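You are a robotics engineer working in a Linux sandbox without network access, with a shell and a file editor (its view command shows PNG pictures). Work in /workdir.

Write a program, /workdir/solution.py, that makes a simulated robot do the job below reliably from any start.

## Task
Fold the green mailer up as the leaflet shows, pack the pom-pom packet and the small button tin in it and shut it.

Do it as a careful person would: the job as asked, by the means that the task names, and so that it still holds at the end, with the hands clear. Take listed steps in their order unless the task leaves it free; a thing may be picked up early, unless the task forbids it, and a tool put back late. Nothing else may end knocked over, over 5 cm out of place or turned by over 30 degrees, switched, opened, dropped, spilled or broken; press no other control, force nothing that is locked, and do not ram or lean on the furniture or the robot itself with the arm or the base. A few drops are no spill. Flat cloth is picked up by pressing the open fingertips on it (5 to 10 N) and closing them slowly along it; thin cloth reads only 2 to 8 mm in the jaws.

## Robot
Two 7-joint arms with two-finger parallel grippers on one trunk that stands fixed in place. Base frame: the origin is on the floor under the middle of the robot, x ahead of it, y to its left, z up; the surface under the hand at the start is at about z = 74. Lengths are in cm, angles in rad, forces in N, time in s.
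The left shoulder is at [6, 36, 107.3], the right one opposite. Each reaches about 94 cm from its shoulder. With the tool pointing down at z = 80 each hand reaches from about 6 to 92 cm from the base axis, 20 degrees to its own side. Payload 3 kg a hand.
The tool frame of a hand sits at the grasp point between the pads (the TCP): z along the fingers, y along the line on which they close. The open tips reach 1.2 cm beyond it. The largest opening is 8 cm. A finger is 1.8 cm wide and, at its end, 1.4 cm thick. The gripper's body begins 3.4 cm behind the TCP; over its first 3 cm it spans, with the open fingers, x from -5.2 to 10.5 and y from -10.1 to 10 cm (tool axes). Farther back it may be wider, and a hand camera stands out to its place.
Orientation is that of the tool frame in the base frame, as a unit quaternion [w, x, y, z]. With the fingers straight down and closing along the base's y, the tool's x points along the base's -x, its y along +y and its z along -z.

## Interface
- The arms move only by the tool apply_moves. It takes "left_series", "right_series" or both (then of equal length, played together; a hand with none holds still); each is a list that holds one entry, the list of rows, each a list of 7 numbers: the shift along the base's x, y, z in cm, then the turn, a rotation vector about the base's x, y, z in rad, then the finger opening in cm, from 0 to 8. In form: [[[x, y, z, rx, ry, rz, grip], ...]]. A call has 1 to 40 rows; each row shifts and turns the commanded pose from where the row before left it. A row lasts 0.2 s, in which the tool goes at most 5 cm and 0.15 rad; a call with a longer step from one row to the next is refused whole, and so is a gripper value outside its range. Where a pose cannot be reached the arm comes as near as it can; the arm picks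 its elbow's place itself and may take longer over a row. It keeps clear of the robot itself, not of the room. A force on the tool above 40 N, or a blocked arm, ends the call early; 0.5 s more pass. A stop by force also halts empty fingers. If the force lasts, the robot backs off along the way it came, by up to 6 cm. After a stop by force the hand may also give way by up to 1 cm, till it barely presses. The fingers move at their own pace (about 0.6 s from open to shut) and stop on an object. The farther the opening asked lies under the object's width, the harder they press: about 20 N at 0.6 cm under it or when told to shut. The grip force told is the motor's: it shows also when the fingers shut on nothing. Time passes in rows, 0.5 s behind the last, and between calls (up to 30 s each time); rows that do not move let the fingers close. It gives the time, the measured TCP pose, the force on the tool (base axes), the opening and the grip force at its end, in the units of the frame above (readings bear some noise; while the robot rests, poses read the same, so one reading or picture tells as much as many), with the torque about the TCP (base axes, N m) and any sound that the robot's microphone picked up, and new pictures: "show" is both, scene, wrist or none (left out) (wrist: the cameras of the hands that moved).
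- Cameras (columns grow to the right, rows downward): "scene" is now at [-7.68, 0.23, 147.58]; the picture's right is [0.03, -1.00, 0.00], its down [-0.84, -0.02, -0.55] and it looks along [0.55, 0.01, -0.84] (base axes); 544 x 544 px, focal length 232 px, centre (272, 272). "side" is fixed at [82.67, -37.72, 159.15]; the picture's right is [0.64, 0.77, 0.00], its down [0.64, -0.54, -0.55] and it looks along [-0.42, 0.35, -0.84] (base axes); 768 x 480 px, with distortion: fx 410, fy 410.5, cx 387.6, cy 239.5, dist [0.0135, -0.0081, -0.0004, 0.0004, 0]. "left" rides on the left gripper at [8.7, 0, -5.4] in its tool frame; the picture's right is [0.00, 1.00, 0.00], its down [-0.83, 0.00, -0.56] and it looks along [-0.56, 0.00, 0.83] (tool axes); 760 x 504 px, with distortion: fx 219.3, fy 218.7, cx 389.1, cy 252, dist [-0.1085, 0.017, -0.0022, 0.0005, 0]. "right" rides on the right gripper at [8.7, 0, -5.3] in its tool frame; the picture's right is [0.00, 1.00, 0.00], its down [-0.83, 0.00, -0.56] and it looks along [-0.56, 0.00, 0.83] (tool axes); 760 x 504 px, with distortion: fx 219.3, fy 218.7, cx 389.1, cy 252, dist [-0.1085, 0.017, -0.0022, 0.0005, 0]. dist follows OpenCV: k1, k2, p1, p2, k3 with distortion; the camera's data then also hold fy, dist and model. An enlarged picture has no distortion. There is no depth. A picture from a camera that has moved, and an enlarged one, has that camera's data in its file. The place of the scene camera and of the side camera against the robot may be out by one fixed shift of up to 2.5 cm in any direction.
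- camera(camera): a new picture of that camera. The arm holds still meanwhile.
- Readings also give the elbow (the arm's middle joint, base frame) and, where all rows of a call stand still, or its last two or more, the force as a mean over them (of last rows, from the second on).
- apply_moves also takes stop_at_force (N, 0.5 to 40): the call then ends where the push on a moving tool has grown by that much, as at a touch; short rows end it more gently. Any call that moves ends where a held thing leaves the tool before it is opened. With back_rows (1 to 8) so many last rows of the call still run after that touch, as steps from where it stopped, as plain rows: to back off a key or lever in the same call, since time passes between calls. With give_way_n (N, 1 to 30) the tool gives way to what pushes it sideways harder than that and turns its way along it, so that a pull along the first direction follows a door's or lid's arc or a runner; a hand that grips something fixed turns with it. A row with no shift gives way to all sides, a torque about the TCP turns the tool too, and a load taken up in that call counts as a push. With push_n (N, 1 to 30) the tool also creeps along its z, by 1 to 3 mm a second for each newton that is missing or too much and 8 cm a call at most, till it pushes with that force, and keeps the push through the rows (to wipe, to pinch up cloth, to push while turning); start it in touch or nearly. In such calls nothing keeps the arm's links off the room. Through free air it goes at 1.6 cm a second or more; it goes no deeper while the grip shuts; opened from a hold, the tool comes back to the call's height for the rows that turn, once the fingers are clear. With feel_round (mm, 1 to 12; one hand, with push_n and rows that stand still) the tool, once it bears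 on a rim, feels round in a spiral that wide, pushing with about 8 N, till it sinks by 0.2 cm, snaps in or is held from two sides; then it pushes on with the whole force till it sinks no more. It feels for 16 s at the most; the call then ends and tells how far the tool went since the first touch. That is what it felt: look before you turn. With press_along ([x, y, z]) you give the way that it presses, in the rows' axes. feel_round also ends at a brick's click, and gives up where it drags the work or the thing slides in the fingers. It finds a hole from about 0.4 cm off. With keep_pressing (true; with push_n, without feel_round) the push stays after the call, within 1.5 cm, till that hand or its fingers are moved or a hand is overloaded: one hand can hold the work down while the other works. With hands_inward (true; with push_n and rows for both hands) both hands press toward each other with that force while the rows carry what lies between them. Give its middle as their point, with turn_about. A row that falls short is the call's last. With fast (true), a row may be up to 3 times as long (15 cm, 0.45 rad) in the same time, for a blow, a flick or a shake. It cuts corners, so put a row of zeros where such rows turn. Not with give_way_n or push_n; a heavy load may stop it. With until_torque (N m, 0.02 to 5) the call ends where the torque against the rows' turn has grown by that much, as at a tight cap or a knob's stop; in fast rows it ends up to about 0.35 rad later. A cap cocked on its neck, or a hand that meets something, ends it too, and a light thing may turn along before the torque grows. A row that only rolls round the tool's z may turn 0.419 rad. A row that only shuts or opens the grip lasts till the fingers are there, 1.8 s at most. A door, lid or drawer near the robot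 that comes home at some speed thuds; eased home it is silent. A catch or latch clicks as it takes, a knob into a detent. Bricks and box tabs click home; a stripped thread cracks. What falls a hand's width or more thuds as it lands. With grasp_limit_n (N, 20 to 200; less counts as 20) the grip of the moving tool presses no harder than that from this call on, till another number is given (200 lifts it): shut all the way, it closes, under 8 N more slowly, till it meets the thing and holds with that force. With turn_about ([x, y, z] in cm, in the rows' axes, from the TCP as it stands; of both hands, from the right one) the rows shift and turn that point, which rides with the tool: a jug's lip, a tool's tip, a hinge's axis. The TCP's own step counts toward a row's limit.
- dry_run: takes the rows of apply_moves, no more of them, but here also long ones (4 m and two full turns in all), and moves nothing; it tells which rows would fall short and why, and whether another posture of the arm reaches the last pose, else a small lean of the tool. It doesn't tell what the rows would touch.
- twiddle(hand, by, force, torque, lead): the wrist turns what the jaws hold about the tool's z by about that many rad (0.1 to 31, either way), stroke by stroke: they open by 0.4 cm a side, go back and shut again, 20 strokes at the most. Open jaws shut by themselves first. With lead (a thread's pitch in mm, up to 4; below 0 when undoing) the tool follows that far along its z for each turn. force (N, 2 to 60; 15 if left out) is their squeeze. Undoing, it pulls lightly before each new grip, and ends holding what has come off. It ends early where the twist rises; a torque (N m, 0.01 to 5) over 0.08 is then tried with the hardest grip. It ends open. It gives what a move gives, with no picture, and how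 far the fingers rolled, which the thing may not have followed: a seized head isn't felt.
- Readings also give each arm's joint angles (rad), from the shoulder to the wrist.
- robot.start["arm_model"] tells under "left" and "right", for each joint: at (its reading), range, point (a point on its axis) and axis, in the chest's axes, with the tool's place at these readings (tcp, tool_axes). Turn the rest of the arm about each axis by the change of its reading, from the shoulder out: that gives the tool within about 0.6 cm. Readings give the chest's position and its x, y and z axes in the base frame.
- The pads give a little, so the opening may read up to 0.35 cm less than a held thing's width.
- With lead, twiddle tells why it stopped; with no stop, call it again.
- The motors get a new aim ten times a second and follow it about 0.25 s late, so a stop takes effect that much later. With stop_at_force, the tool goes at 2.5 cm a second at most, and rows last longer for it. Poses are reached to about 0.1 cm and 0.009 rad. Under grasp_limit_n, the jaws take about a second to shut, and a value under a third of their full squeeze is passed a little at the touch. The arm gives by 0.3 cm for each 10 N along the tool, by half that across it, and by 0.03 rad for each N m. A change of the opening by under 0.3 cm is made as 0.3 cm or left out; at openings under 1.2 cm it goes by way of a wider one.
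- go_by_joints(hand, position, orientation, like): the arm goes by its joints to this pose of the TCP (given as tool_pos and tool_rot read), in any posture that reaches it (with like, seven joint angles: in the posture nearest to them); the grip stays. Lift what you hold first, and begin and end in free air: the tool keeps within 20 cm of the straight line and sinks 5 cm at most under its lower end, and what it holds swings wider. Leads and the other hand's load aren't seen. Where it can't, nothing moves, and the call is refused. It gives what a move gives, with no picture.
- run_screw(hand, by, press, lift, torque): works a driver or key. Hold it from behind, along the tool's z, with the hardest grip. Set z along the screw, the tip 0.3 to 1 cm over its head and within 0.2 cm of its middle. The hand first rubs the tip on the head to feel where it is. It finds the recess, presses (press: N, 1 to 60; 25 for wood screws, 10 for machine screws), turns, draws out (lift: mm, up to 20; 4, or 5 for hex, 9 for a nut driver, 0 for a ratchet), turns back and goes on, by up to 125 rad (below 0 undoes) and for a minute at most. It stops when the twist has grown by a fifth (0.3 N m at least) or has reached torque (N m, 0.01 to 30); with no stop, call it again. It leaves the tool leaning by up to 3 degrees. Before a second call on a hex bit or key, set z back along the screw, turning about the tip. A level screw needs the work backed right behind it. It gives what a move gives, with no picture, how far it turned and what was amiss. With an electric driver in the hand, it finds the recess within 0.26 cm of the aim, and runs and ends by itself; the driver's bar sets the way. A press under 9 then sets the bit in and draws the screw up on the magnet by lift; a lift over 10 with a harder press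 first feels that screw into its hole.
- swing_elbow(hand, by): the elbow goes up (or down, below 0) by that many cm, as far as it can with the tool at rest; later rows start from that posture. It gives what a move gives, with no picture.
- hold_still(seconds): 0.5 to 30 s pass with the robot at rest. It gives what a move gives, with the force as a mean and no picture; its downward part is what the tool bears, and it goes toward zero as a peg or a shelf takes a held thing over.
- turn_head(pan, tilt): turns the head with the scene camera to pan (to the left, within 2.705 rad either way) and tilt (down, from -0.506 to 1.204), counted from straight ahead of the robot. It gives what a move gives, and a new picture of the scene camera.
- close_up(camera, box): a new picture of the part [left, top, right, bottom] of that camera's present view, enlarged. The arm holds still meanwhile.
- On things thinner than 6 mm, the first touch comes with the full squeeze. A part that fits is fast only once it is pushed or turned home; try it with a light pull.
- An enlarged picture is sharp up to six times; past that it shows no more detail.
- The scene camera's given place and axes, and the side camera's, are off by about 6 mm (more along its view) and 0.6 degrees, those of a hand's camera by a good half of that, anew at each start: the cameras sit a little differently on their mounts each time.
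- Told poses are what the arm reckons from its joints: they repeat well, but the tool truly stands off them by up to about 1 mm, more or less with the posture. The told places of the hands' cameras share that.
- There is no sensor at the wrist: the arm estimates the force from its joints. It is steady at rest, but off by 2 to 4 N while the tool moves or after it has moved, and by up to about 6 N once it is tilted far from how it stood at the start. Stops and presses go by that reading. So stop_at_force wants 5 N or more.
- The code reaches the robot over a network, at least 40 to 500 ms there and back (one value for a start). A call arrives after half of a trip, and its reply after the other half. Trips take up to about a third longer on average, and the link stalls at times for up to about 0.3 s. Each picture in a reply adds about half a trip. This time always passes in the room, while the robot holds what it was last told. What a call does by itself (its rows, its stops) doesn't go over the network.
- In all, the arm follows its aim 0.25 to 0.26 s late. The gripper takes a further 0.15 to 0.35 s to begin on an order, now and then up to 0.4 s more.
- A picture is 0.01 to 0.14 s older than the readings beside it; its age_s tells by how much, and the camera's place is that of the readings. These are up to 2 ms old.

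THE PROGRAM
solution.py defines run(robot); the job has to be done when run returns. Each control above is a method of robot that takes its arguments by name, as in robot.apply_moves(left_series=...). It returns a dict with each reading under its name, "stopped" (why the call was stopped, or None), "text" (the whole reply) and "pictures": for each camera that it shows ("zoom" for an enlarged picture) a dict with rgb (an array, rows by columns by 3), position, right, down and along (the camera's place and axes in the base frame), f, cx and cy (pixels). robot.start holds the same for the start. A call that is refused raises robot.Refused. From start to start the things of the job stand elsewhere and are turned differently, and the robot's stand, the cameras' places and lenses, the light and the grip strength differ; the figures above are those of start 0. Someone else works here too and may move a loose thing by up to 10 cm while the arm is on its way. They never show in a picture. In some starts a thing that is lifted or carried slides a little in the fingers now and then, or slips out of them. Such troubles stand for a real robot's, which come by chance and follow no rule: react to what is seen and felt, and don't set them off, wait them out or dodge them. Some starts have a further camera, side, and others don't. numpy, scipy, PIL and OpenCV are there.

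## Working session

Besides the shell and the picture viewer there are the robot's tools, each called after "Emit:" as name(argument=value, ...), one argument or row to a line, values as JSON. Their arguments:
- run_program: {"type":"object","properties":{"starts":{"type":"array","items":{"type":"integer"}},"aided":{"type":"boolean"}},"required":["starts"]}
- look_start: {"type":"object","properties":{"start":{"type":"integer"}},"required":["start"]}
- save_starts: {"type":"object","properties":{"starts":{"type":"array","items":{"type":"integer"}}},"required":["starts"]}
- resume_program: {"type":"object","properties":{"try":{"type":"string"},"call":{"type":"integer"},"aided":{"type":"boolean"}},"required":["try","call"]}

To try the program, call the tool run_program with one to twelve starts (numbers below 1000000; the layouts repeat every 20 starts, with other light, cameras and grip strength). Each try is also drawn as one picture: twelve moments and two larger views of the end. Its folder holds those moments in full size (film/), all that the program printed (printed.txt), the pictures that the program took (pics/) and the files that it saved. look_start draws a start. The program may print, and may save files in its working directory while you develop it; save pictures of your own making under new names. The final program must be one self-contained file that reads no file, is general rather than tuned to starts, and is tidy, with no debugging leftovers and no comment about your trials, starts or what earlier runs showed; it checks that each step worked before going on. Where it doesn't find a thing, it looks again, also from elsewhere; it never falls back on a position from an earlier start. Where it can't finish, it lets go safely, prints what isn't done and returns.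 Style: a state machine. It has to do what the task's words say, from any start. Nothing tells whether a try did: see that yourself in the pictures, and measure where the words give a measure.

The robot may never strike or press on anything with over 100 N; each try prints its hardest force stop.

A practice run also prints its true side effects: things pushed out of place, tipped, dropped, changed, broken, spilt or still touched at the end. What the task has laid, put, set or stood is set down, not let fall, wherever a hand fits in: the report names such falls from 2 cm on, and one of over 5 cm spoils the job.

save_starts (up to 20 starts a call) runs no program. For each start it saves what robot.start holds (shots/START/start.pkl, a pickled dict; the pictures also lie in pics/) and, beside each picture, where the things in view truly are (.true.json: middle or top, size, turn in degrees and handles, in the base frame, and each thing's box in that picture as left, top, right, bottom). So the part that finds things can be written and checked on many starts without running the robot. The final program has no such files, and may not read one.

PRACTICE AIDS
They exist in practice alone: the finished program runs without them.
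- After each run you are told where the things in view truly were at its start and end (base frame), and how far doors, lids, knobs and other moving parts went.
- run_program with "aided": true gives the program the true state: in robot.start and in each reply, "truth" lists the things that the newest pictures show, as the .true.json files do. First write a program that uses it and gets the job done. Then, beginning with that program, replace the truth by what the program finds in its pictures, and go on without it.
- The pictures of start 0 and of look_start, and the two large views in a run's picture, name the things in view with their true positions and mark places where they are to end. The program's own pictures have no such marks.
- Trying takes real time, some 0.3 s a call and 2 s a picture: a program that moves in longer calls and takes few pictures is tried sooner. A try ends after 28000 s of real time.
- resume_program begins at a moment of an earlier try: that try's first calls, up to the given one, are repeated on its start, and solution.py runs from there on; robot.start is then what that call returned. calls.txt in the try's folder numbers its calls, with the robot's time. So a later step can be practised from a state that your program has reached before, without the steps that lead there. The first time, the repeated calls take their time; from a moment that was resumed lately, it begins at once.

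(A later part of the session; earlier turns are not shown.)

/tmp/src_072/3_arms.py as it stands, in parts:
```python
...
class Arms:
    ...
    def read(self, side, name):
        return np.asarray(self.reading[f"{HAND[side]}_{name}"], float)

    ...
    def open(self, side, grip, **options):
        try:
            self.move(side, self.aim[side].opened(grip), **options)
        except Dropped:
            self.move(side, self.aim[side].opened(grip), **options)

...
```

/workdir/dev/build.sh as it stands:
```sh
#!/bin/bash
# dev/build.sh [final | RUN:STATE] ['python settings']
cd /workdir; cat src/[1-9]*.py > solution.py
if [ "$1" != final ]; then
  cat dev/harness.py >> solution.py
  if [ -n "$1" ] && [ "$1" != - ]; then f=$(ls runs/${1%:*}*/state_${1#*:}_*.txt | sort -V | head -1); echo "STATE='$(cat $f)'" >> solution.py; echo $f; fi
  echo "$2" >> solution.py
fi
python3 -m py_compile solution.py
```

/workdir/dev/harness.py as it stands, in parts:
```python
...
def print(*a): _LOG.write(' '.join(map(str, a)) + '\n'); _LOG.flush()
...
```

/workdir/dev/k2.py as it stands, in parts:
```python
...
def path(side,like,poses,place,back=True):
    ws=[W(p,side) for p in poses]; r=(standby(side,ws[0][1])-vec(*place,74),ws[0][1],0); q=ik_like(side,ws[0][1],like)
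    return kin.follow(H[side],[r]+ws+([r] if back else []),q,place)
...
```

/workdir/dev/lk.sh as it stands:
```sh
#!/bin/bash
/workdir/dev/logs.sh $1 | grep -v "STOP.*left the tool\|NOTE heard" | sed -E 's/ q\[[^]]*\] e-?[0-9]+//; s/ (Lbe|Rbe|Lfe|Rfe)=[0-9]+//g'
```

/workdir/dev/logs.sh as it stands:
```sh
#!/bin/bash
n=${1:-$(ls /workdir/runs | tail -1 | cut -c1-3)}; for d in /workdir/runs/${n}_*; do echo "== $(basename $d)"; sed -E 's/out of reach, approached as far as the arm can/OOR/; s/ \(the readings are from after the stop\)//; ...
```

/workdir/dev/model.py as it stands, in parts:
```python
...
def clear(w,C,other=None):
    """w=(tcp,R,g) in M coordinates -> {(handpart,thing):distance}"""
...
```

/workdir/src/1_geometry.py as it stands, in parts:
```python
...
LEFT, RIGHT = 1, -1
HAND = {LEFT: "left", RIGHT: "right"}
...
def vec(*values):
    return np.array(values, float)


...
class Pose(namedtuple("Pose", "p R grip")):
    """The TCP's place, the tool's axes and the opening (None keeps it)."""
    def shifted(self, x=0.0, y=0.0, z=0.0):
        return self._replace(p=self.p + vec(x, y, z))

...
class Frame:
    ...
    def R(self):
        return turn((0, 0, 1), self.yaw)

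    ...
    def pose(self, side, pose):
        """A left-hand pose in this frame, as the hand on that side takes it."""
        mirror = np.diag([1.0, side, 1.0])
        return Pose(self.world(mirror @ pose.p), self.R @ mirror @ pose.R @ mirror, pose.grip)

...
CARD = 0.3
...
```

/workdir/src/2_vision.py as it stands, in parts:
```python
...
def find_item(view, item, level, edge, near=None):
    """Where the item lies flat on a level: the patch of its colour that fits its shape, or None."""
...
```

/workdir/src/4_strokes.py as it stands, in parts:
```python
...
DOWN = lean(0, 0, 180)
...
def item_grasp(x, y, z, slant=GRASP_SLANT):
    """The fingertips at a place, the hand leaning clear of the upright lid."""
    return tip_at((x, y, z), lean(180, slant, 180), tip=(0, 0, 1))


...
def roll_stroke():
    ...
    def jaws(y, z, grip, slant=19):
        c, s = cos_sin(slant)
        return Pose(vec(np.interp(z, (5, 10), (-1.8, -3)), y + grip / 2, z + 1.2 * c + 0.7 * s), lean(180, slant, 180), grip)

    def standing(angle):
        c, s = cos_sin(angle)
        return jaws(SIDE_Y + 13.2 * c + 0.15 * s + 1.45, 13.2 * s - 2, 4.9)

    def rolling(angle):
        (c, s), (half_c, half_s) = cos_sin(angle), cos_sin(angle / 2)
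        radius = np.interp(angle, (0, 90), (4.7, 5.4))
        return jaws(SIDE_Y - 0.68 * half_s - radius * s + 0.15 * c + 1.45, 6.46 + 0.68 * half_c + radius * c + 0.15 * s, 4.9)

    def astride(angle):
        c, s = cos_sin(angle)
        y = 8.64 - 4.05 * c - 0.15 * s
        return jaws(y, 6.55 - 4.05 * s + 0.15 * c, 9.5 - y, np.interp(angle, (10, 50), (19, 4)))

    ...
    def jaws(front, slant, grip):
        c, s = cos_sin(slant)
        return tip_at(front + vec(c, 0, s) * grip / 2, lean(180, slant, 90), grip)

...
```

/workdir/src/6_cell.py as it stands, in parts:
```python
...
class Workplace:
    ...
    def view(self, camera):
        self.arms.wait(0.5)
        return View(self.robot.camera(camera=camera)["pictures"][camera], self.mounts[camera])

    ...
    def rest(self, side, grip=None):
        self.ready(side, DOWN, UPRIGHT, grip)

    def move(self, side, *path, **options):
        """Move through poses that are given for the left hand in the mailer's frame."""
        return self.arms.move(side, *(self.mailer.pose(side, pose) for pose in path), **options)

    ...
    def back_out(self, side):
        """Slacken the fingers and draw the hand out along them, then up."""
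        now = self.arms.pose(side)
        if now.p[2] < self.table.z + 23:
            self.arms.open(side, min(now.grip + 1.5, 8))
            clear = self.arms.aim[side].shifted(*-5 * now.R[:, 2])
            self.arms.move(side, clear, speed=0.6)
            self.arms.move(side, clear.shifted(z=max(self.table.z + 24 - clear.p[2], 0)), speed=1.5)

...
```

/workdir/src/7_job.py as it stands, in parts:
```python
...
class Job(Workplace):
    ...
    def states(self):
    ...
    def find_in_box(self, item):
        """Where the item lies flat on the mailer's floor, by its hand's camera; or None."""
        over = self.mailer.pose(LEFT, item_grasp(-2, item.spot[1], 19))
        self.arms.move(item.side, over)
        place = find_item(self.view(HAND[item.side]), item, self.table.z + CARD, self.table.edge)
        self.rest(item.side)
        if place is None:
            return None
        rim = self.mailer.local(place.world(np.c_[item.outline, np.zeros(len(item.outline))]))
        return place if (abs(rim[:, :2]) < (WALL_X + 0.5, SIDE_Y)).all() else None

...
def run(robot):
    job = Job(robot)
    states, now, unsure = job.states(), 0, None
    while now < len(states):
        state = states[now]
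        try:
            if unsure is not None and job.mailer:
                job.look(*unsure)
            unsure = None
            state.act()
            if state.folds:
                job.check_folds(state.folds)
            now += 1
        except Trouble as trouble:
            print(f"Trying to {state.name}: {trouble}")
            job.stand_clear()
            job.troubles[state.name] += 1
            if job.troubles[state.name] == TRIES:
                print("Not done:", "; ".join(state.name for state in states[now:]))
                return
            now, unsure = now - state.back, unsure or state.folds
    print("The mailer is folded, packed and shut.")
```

View /tmp/s.png

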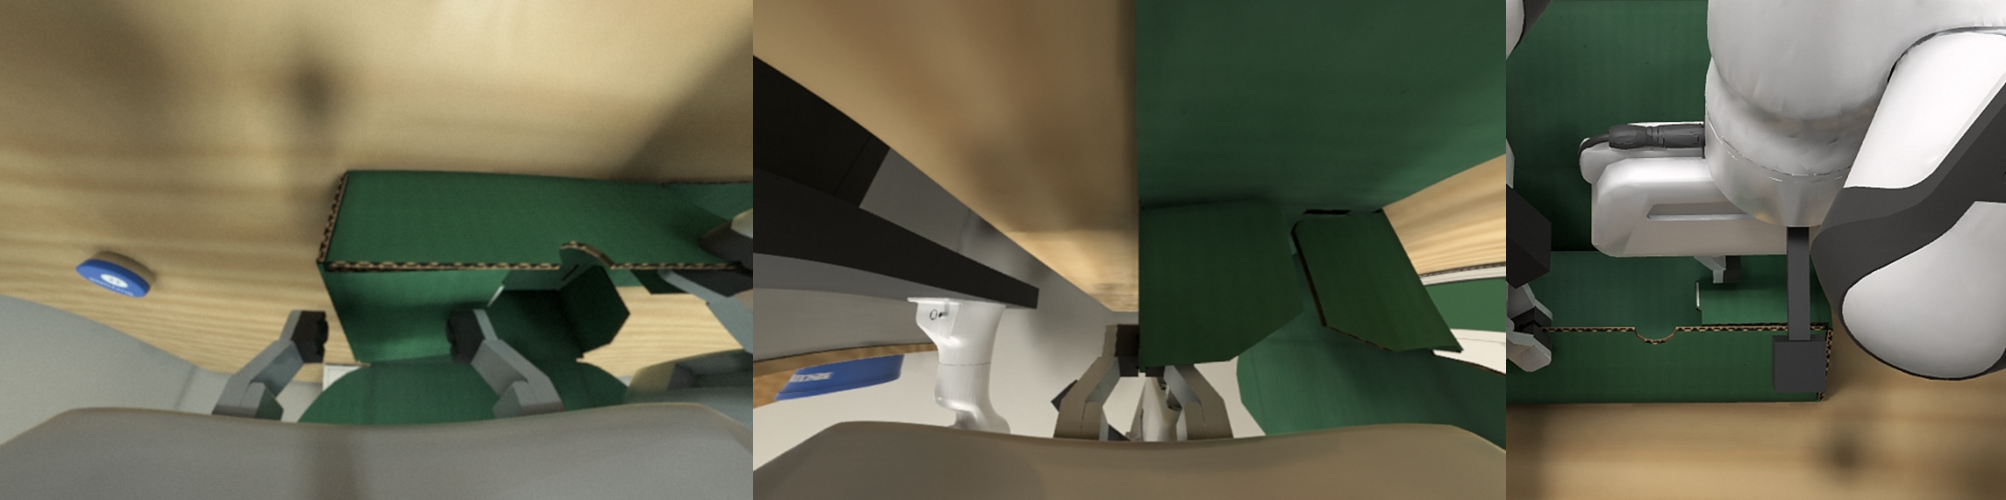

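```bash
cd /workdir; for d in runs/073_* runs/068_*; do echo -n "${d#runs/} "; grep -E "^(0|2|4|5|7|8|11|12|13|15|17|20) \[" $d/log.txt | sed -E 's/^([0-9]+) .*err\(([^)]*)\).*/\2/' | tr '\n' '|'; echo; done
```

```text
073_start21 0.0,0.0,0.1|-0.1,-0.0,-0.3|-0.0,0.1,0.1|0.2,-0.1,-0.1|-0.0,0.1,-0.0|0.1,0.0,0.6|0.1,0.1,-0.1|0.2,0.2,-0.1|0.1,0.0,0.6|0.2,-0.0,0.4|0.3,0.1,0.3|0.2,-0.0,0.9|
073_start24 0.1,-0.0,0.5|0.1,-0.1,0.8|0.1,-0.1,0.3|0.1,-0.1,-0.2|-0.0,-0.1,-0.0|0.1,-0.1,-0.3|-0.0,-0.1,0.0|0.1,-0.0,0.2|0.0,-0.1,0.5|0.0,-0.1,-0.3|0.1,0.4,-0.3|0.1,-0.1,-0.4|
073_start27 -0.1,-0.0,0.2|-0.2,-0.1,0.2|-0.1,0.0,-0.4|0.0,-0.0,0.0|0.1,-0.0,-0.0|0.2,0.0,-0.3|0.1,-0.0,0.2|0.2,0.1,-0.1|0.2,0.0,0.0|0.2,-0.0,-0.1|0.3,0.0,-0.2|0.3,0.2,-0.2|0.4,-0.1,0.0|
073_start33 0.0,-0.1,-0.3|0.0,-0.1,-0.3|0.1,-0.1,0.3|0.2,-0.1,-0.3|0.1,-0.2,0.0|0.1,-0.2,-0.3|0.1,-0.2,0.1|0.2,-0.1,-0.2|0.1,-0.1,0.1|0.0,-0.2,-0.1|0.1,-0.1,-0.1|0.0,-0.2,-0.4|0.1,-0.2,-0.5|
073_start34 -0.1,0.2,-0.2|-0.1,0.1,0.3|-0.1,0.1,-0.3|0.2,0.1,-0.3|0.1,0.2,0.1|0.1,0.1,-0.2|0.1,0.2,0.1|0.2,0.2,-0.0|0.2,0.1,0.2|0.2,0.1,-0.3|0.2,0.2,-0.3|0.2,0.1,-0.4|
073_start36 0.0,0.2,0.3|0.0,0.2,0.3|0.1,0.3,-0.1|0.2,0.2,0.5|0.1,0.3,1.1|0.1,0.3,0.8|0.1,0.3,0.4|0.2,0.4,0.2|-0.0,0.2,0.2|0.2,0.4,0.7|0.1,0.3,0.7|0.2,0.4,0.7|-0.0,0.3,0.7|0.2,0.3,0.7|-0.0,0.3,0.7|
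068_start21 -0.0,0.0,-0.0|-0.2,0.1,0.2|0.0,0.1,-0.6|0.2,-0.0,0.4|0.2,-0.1,-0.3|0.4,-0.0,-0.8|
068_start22 0.1,0.2,-0.4|0.1,0.3,-0.4|0.1,0.2,-0.2|0.3,0.2,0.0|0.2,0.2,0.1|0.3,0.5,-0.3|0.2,0.1,-0.0|0.2,-0.1,-1.2|0.2,0.2,0.0|0.3,0.2,-0.1|0.3,0.4,-0.1|0.4,0.3,0.6|
068_start24 -0.0,-0.0,-1.3|-0.1,0.3,-1.2|-0.1,0.3,-2.0|-0.0,0.4,-1.5|-0.0,0.3,-1.8|-0.0,0.4,-1.1|-0.0,0.2,-1.7|-0.1,0.1,-1.9|-0.0,0.2,-1.3|-0.0,0.2,-1.8|-0.0,0.3,-1.9|-0.0,0.3,-2.0|
068_start33 0.0,-0.1,-0.1|0.0,-0.2,0.4|0.0,-0.2,0.4|
068_start34 -0.1,0.2,-0.2|-0.1,0.1,-0.2|-0.1,0.1,-0.2|
068_start39 -0.1,0.1,-0.6|-0.2,0.1,-0.4|-0.1,0.1,-0.1|-0.1,0.1,-0.2|-0.0,0.1,0.2|0.2,0.3,-0.3|0.1,-0.1,-0.4|0.0,-0.3,-1.9|0.0,0.1,0.6|0.1,0.1,-0.3|0.1,0.2,-0.3|0.2,0.2,1.1|
```

```bash
cd /workdir; ls runs/073_start34/pics/*left.png runs/073_start34/pics/*right.png | tail -12; python3 - <<'E'
from PIL import Image
import glob
L=sorted(glob.glob('/workdir/runs/073_start34/pics/*left.png')); R=sorted(glob.glob('/workdir/runs/073_start34/pics/*right.png'))
fs=[L[-1],R[-2],R[-1]]
ims=[Image.open(f).convert('RGB').crop((180,80,600,440)).resize((630,540)) for f in fs]
s=Image.new('RGB',(sum(i.width for i in ims),540)); x=0
for i in ims: s.paste(i,(x,0)); x+=i.width
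s.save('/tmp/s.png')
E
```

```text
runs/073_start34/pics/050_right.png
runs/073_start34/pics/102_left.png
runs/073_start34/pics/105_left.png
runs/073_start34/pics/417_left.png
runs/073_start34/pics/420_left.png
runs/073_start34/pics/428_left.png
runs/073_start34/pics/436_left.png
runs/073_start34/pics/443_right.png
runs/073_start34/pics/446_right.png
runs/073_start34/pics/455_right.png
runs/073_start34/pics/463_right.png
runs/073_start34/pics/565_right.png
```

View /tmp/s.png

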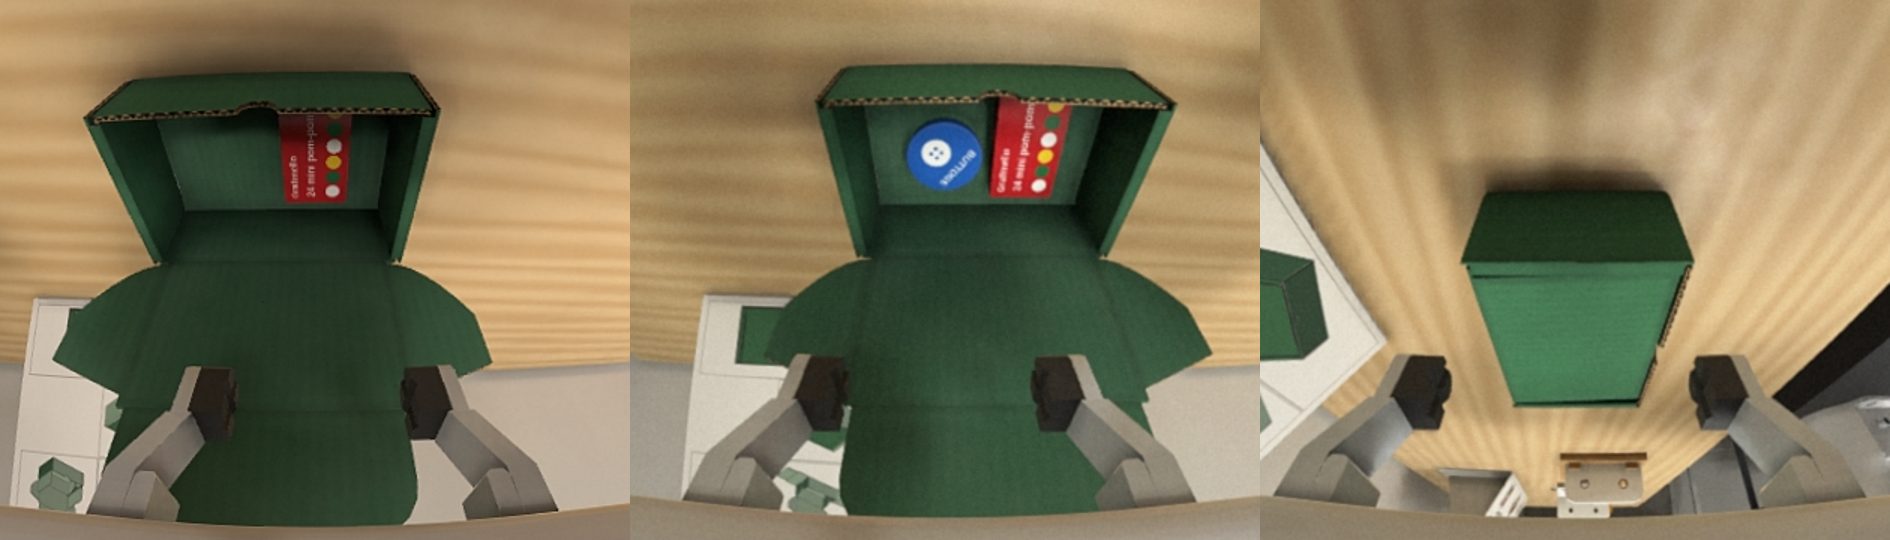

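```bash
cd /workdir; cat > dev/sub.py <<'E'
def sub(f,a,b,n=1):
    f='/workdir/src/'+[x for x in __import__('os').listdir('/workdir/src') if x.startswith(str(f))][0]
    s=open(f).read(); assert s.count(a)>=1,(f,a); open(f,'w').write(s.replace(a,b) if n==0 else s.replace(a,b,n))
E
cat > /tmp/e.py <<'E'
import sys; sys.path.insert(0,'/workdir/dev')
from sub import sub
sub(4,'13.2 * s - 2, 4.9)','13.2 * s - 2, 5.4)')
sub(4,'radius * c + 0.15 * s, 4.9)','radius * c + 0.15 * s, 5.4)')
sub(4,'''        y = 8.64 - 4.05 * c - 0.15 * s
        return jaws(y, 6.55 - 4.05 * s + 0.15 * c, 9.5 - y,''','''        inner, outer = 8.64 - 4.05 * c - 0.15 * s, np.interp(angle, (10, 50), (10.2, 9.5))
        return jaws(inner, 6.55 - 4.05 * s + 0.15 * c, outer - inner,''')
sub(6,'''            clear = self.arms.aim[side].shifted(*-5 * now.R[:, 2])
            self.arms.move(side, clear, speed=0.6)
            self.arms.move(side, clear.shifted(z=max(self.table.z + 24 - clear.p[2], 0)), speed=1.5)''',
'''            clear = self.arms.aim[side].shifted(*(vec(0, 0, 6) if now.R[2, 2] < -0.9 else -6 * now.R[:, 2]))
            self.arms.move(side, clear, speed=0.6)
            rise = max(self.table.z + 24 - clear.p[2], 0)
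            self.arms.move(side, clear.shifted(0, (20 * side - clear.p[1]) * (clear.p[1] * side < 20) / 2, rise), speed=1.5)''')
sub(6,'draw the hand out along them, then up.','draw the hand out, then up and toward its own side.')
sub(7,'''        over = self.mailer.pose(LEFT, item_grasp(-2, item.spot[1], 19))
        self.arms.move(item.side, over)
        place = find_item(self.view(HAND[item.side]), item, self.table.z + CARD, self.table.edge)
        self.rest(item.side)
''','''        clear, over = (self.mailer.pose(LEFT, Pose(vec(x, item.spot[1], 27), DOWN, None)) for x in (-4, 2))
        self.arms.move(item.side, clear, over)
        place = find_item(self.view(HAND[item.side]), item, self.table.z + CARD, self.table.edge)
        self.arms.move(item.side, clear)
        self.rest(item.side)
''')
sub(7,'"; ".join(state.name for state in states[now:])','"; ".join(left.name for left in states[now:])')
E
python3 /tmp/e.py; dev/build.sh 073_start34:21 '_cs=closing_stroke; _n=[0]
def closing_stroke():
    s=_cs(); _n[0]+=1; k={1:16,2:17}.get(_n[0])
    if k is None: return s
    p=s.legs[k-1].poses[0]
    return Stroke(s.like, s.legs[:k]+[Leg([p.shifted(z=1)],0.3),Leg([p.shifted(z=10)])])
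_sl=Job.shut_lid
def sl(self):
    _sl(self)
    if _n[0]<3: raise Trouble("test")
Job.shut_lid=sl'
```

```text
runs/073_start34/state_21_463.txt
```

Emit:
resume_program(
  try="073_start34",
  call=463,
  aided=true,
)

```text
start 34: the program ran to its end; ended at 1197 s after 132 calls; force stops 0; side effects: none; picture: runs/075_start34/film.png
truly, at the start (base frame, cm): green mailer middle [41.5, 1.4, 74.1], turned -90.0 degrees; pom-pom packet middle [45.9, 38.7, 74.9], turned 144.0 degrees; green mailer inside top [41.9, 1.4, 74.3], turned -90.0 degrees; small button tin middle [38.8, -35.1, 74.9], turned -34.0 degrees; green mailer left inner wall middle [41.6, 20.8, 74.1], turned to 0.0 degrees (shut 90.0, open 0.0); green mailer left wall top middle [41.6, 17.4, 74.1], turned to 0.0 degrees (shut 90.0, open 0.0); green mailer left outer wall middle [41.6, 13.9, 74.1], turned to -0.0 degrees (shut 90.0, open 0.0); green mailer left back ear middle [50.3, 12.9, 74.1], turned to 0.0 degrees (shut 90.0, open 0.0); green mailer left front ear middle [32.9, 13.0, 74.1], turned to -0.0 degrees (shut 90.0, open 0.0); green mailer left lid wing middle [59.1, 11.8, 74.1], turned to 0.0 degrees (shut 90.0, open 0.0); green mailer right back ear middle [50.1, -10.1, 74.1], turned to 0.0 degrees (shut 90.0, open 0.0); green mailer right lid wing middle [59.0, -9.2, 74.1], turned to 0.0 degrees (shut 90.0, open 0.0); green mailer right inner wall middle [41.4, -18.0, 74.1], turned to 0.0 degrees (shut 90.0, open 0.0); green mailer right wall top middle [41.4, -14.6, 74.1], turned to 0.0 degrees (shut 90.0, open 0.0); green mailer right outer wall middle [41.5, -11.1, 74.1], turned to -0.0 degrees (shut 90.0, open 0.0); green mailer back wall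 middle [50.4, 1.4, 74.1], turned to -0.0 degrees (shut 90.0, open 0.0)
truly, at the end (base frame, cm): green mailer middle [52.8, 1.0, 74.1], turned -89.0 degrees; pom-pom packet middle [51.9, 4.0, 75.2], turned -179.0 degrees; green mailer inside top [53.2, 1.0, 74.3], turned -89.0 degrees; small button tin middle [52.9, -2.0, 75.2], turned -39.0 degrees; green mailer left wall top middle [52.6, 10.0, 80.5], turned to 89.1 degrees (shut 90.0, open 0.0); green mailer right wall top middle [52.9, -8.1, 80.5], turned to 83.4 degrees (shut 90.0, open 0.0); green mailer left front ear middle [49.5, 9.9, 77.2], turned to 89.5 degrees (shut 90.0, open 0.0); green mailer left outer wall middle [52.6, 10.3, 77.3], turned to 89.6 degrees (shut 90.0, open 0.0); green mailer left inner wall middle [52.6, 9.6, 77.4], turned to 90.3 degrees (shut 90.0, open 0.0); green mailer left lid wing middle [52.8, 9.0, 77.9], turned to 94.0 degrees (shut 90.0, open 0.0); green mailer left back ear middle [55.7, 10.0, 77.1], turned to 89.5 degrees (shut 90.0, open 0.0); green mailer right front ear middle [49.7, -8.1, 77.2], turned to 89.5 degrees (shut 90.0, open 0.0); green mailer right outer wall middle [52.9, -8.4, 77.3], turned to 89.6 degrees (shut 90.0, open 0.0); green mailer right inner wall middle [52.9, -7.7, 77.4], turned to 95.9 degrees (shut 90.0, open 0.0); green mailer right lid wing middle [53.0, -7.1, 77.9], turned to 92.6 degrees (shut 90.0, open 0.0); green mailer right back ear middle [56.0, -8.0, 77.1], turned to 89.6 degrees (shut 90.0, open 0.0)
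truly, parts that move: green mailer left inner wall turns from 90 (shut) to 0 (open) degrees: 0 at the start, 0 to 110 on the way, 90.3 at the end; green mailer left wall top turns from 90 (shut) to 0 (open) degrees: 0 at the start, -0.2 to 99.5 on the way, 89.1 at the end; green mailer left outer wall turns from 90 (shut) to 0 (open) degrees: -0 at the start, -1 to 90.4 on the way, 89.6 at the end; green mailer left back ear turns from 90 (shut) to 0 (open) degrees: 0 at the start, -44.6 to 156 on the way, 89.5 at the end; green mailer left front ear turns from 90 (shut) to 0 (open) degrees: -0 at the start, -41.2 to 138.5 on the way, 89.5 at the end; green mailer left lid wing turns from 90 (shut) to 0 (open) degrees: 0 at the start, -3.9 to 160.8 on the way, 94 at the end; green mailer right back ear turns from 90 (shut) to 0 (open) degrees: 0 at the start, -44.6 to 159.4 on the way, 89.6 at the end; green mailer right lid wing turns from 90 (shut) to 0 (open) degrees: 0 at the start, 0 to 158.8 on the way, 92.6 at the end
```

```bash
cd /workdir; dev/logs.sh 075 | cut -c1-200; python3 - <<'E'
from PIL import Image
import glob
R=sorted(glob.glob('/workdir/runs/075_start34/pics/*right.png'))
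fs=R[-3:]
ims=[Image.open(f).convert('RGB').crop((260,140,520,380)).resize((520,480)) for f in fs]
s=Image.new('RGB',(sum(i.width for i in ims),480)); x=0
for i in ims: s.paste(i,(x,0)); x+=i.width
s.save('/tmp/s.png'); print(fs)
E
```

```text
== 075_start34
    side view q0.96 (52.5,1.1,2.0) lid~69 back 88
  !! Trouble the lid hasn't stayed shut sl:1592 shut_lid:1434
21 [463] shut the lid t=1042 F16 e36 m25r4 (52.8,0.8,1.6) err(0.1,-0.1,0.6) Lw=94 Rw=93 back=89 front=90 Lbe=90 Rbe=90 Lfe=90 Rfe=90 Lo=90 Ro=90 Lt=89 Rt=83 Li=90 Ri=96 
Trying to shut the lid: the lid hasn't stayed shut
    side view q1.00 (52.8,0.9,1.1) back 88
    side view q1.00 (52.6,1.2,1.2) lid~89 back 88
  !! Trouble test sl:1593
21 [508] shut the lid t=1114 F18 e36 m26l4 (52.8,0.9,1.1) err(0.0,0.0,0.1) Lw=94 Rw=93 back=90 front=89 Lbe=90 Rbe=90 Lfe=90 Rfe=90 Lo=90 Ro=90 Lt=89 Rt=83 Li=90 Ri=96 
Trying to shut the lid: test
    side view q0.99 (52.9,1.0,1.1) back 88
    side view q1.00 (52.7,1.2,1.0) lid~103 back 88
21 [550] shut the lid t=1197 F18 e36 m26l4 (52.9,1.0,1.1) err(0.1,-0.0,0.1) Lw=94 Rw=93 back=91 front=89 Lbe=90 Rbe=90 Lfe=90 Rfe=90 Lo=90 Ro=90 Lt=89 Rt=83 Li=90 Ri=96 
The mailer is folded, packed and shut.
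['/workdir/runs/075_start34/pics/562_right.png', '/workdir/runs/075_start34/pics/605_right.png', '/workdir/runs/075_start34/pics/653_right.png']
```

View /tmp/s.png

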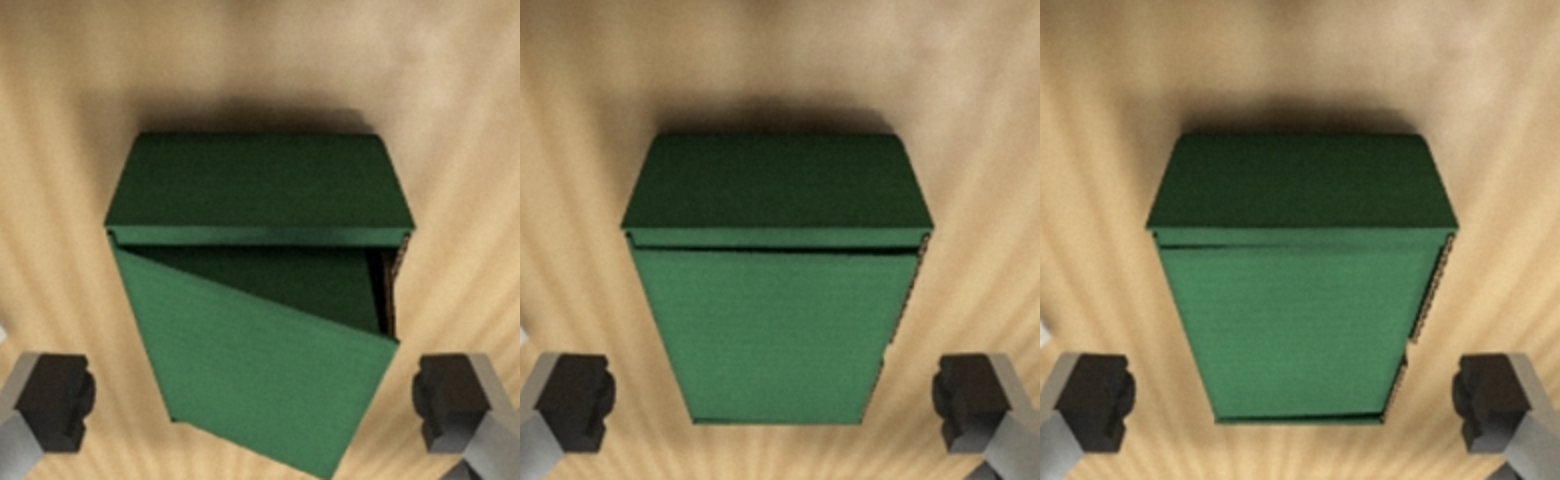

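```bash
cd /workdir; cat > /tmp/e.py <<'E'
import sys; sys.path.insert(0,'/workdir/dev')
from sub import sub
sub(7,'seen.folds["back"] < 172','seen.folds["back"] < 178')
E
python3 /tmp/e.py; sed -i 's/if _CUR\[0\].startswith(.shut.): print/if _CUR[0].startswith("shut") and c: print/' dev/harness.py; dev/build.sh - ''
```

```text
(no output)
```

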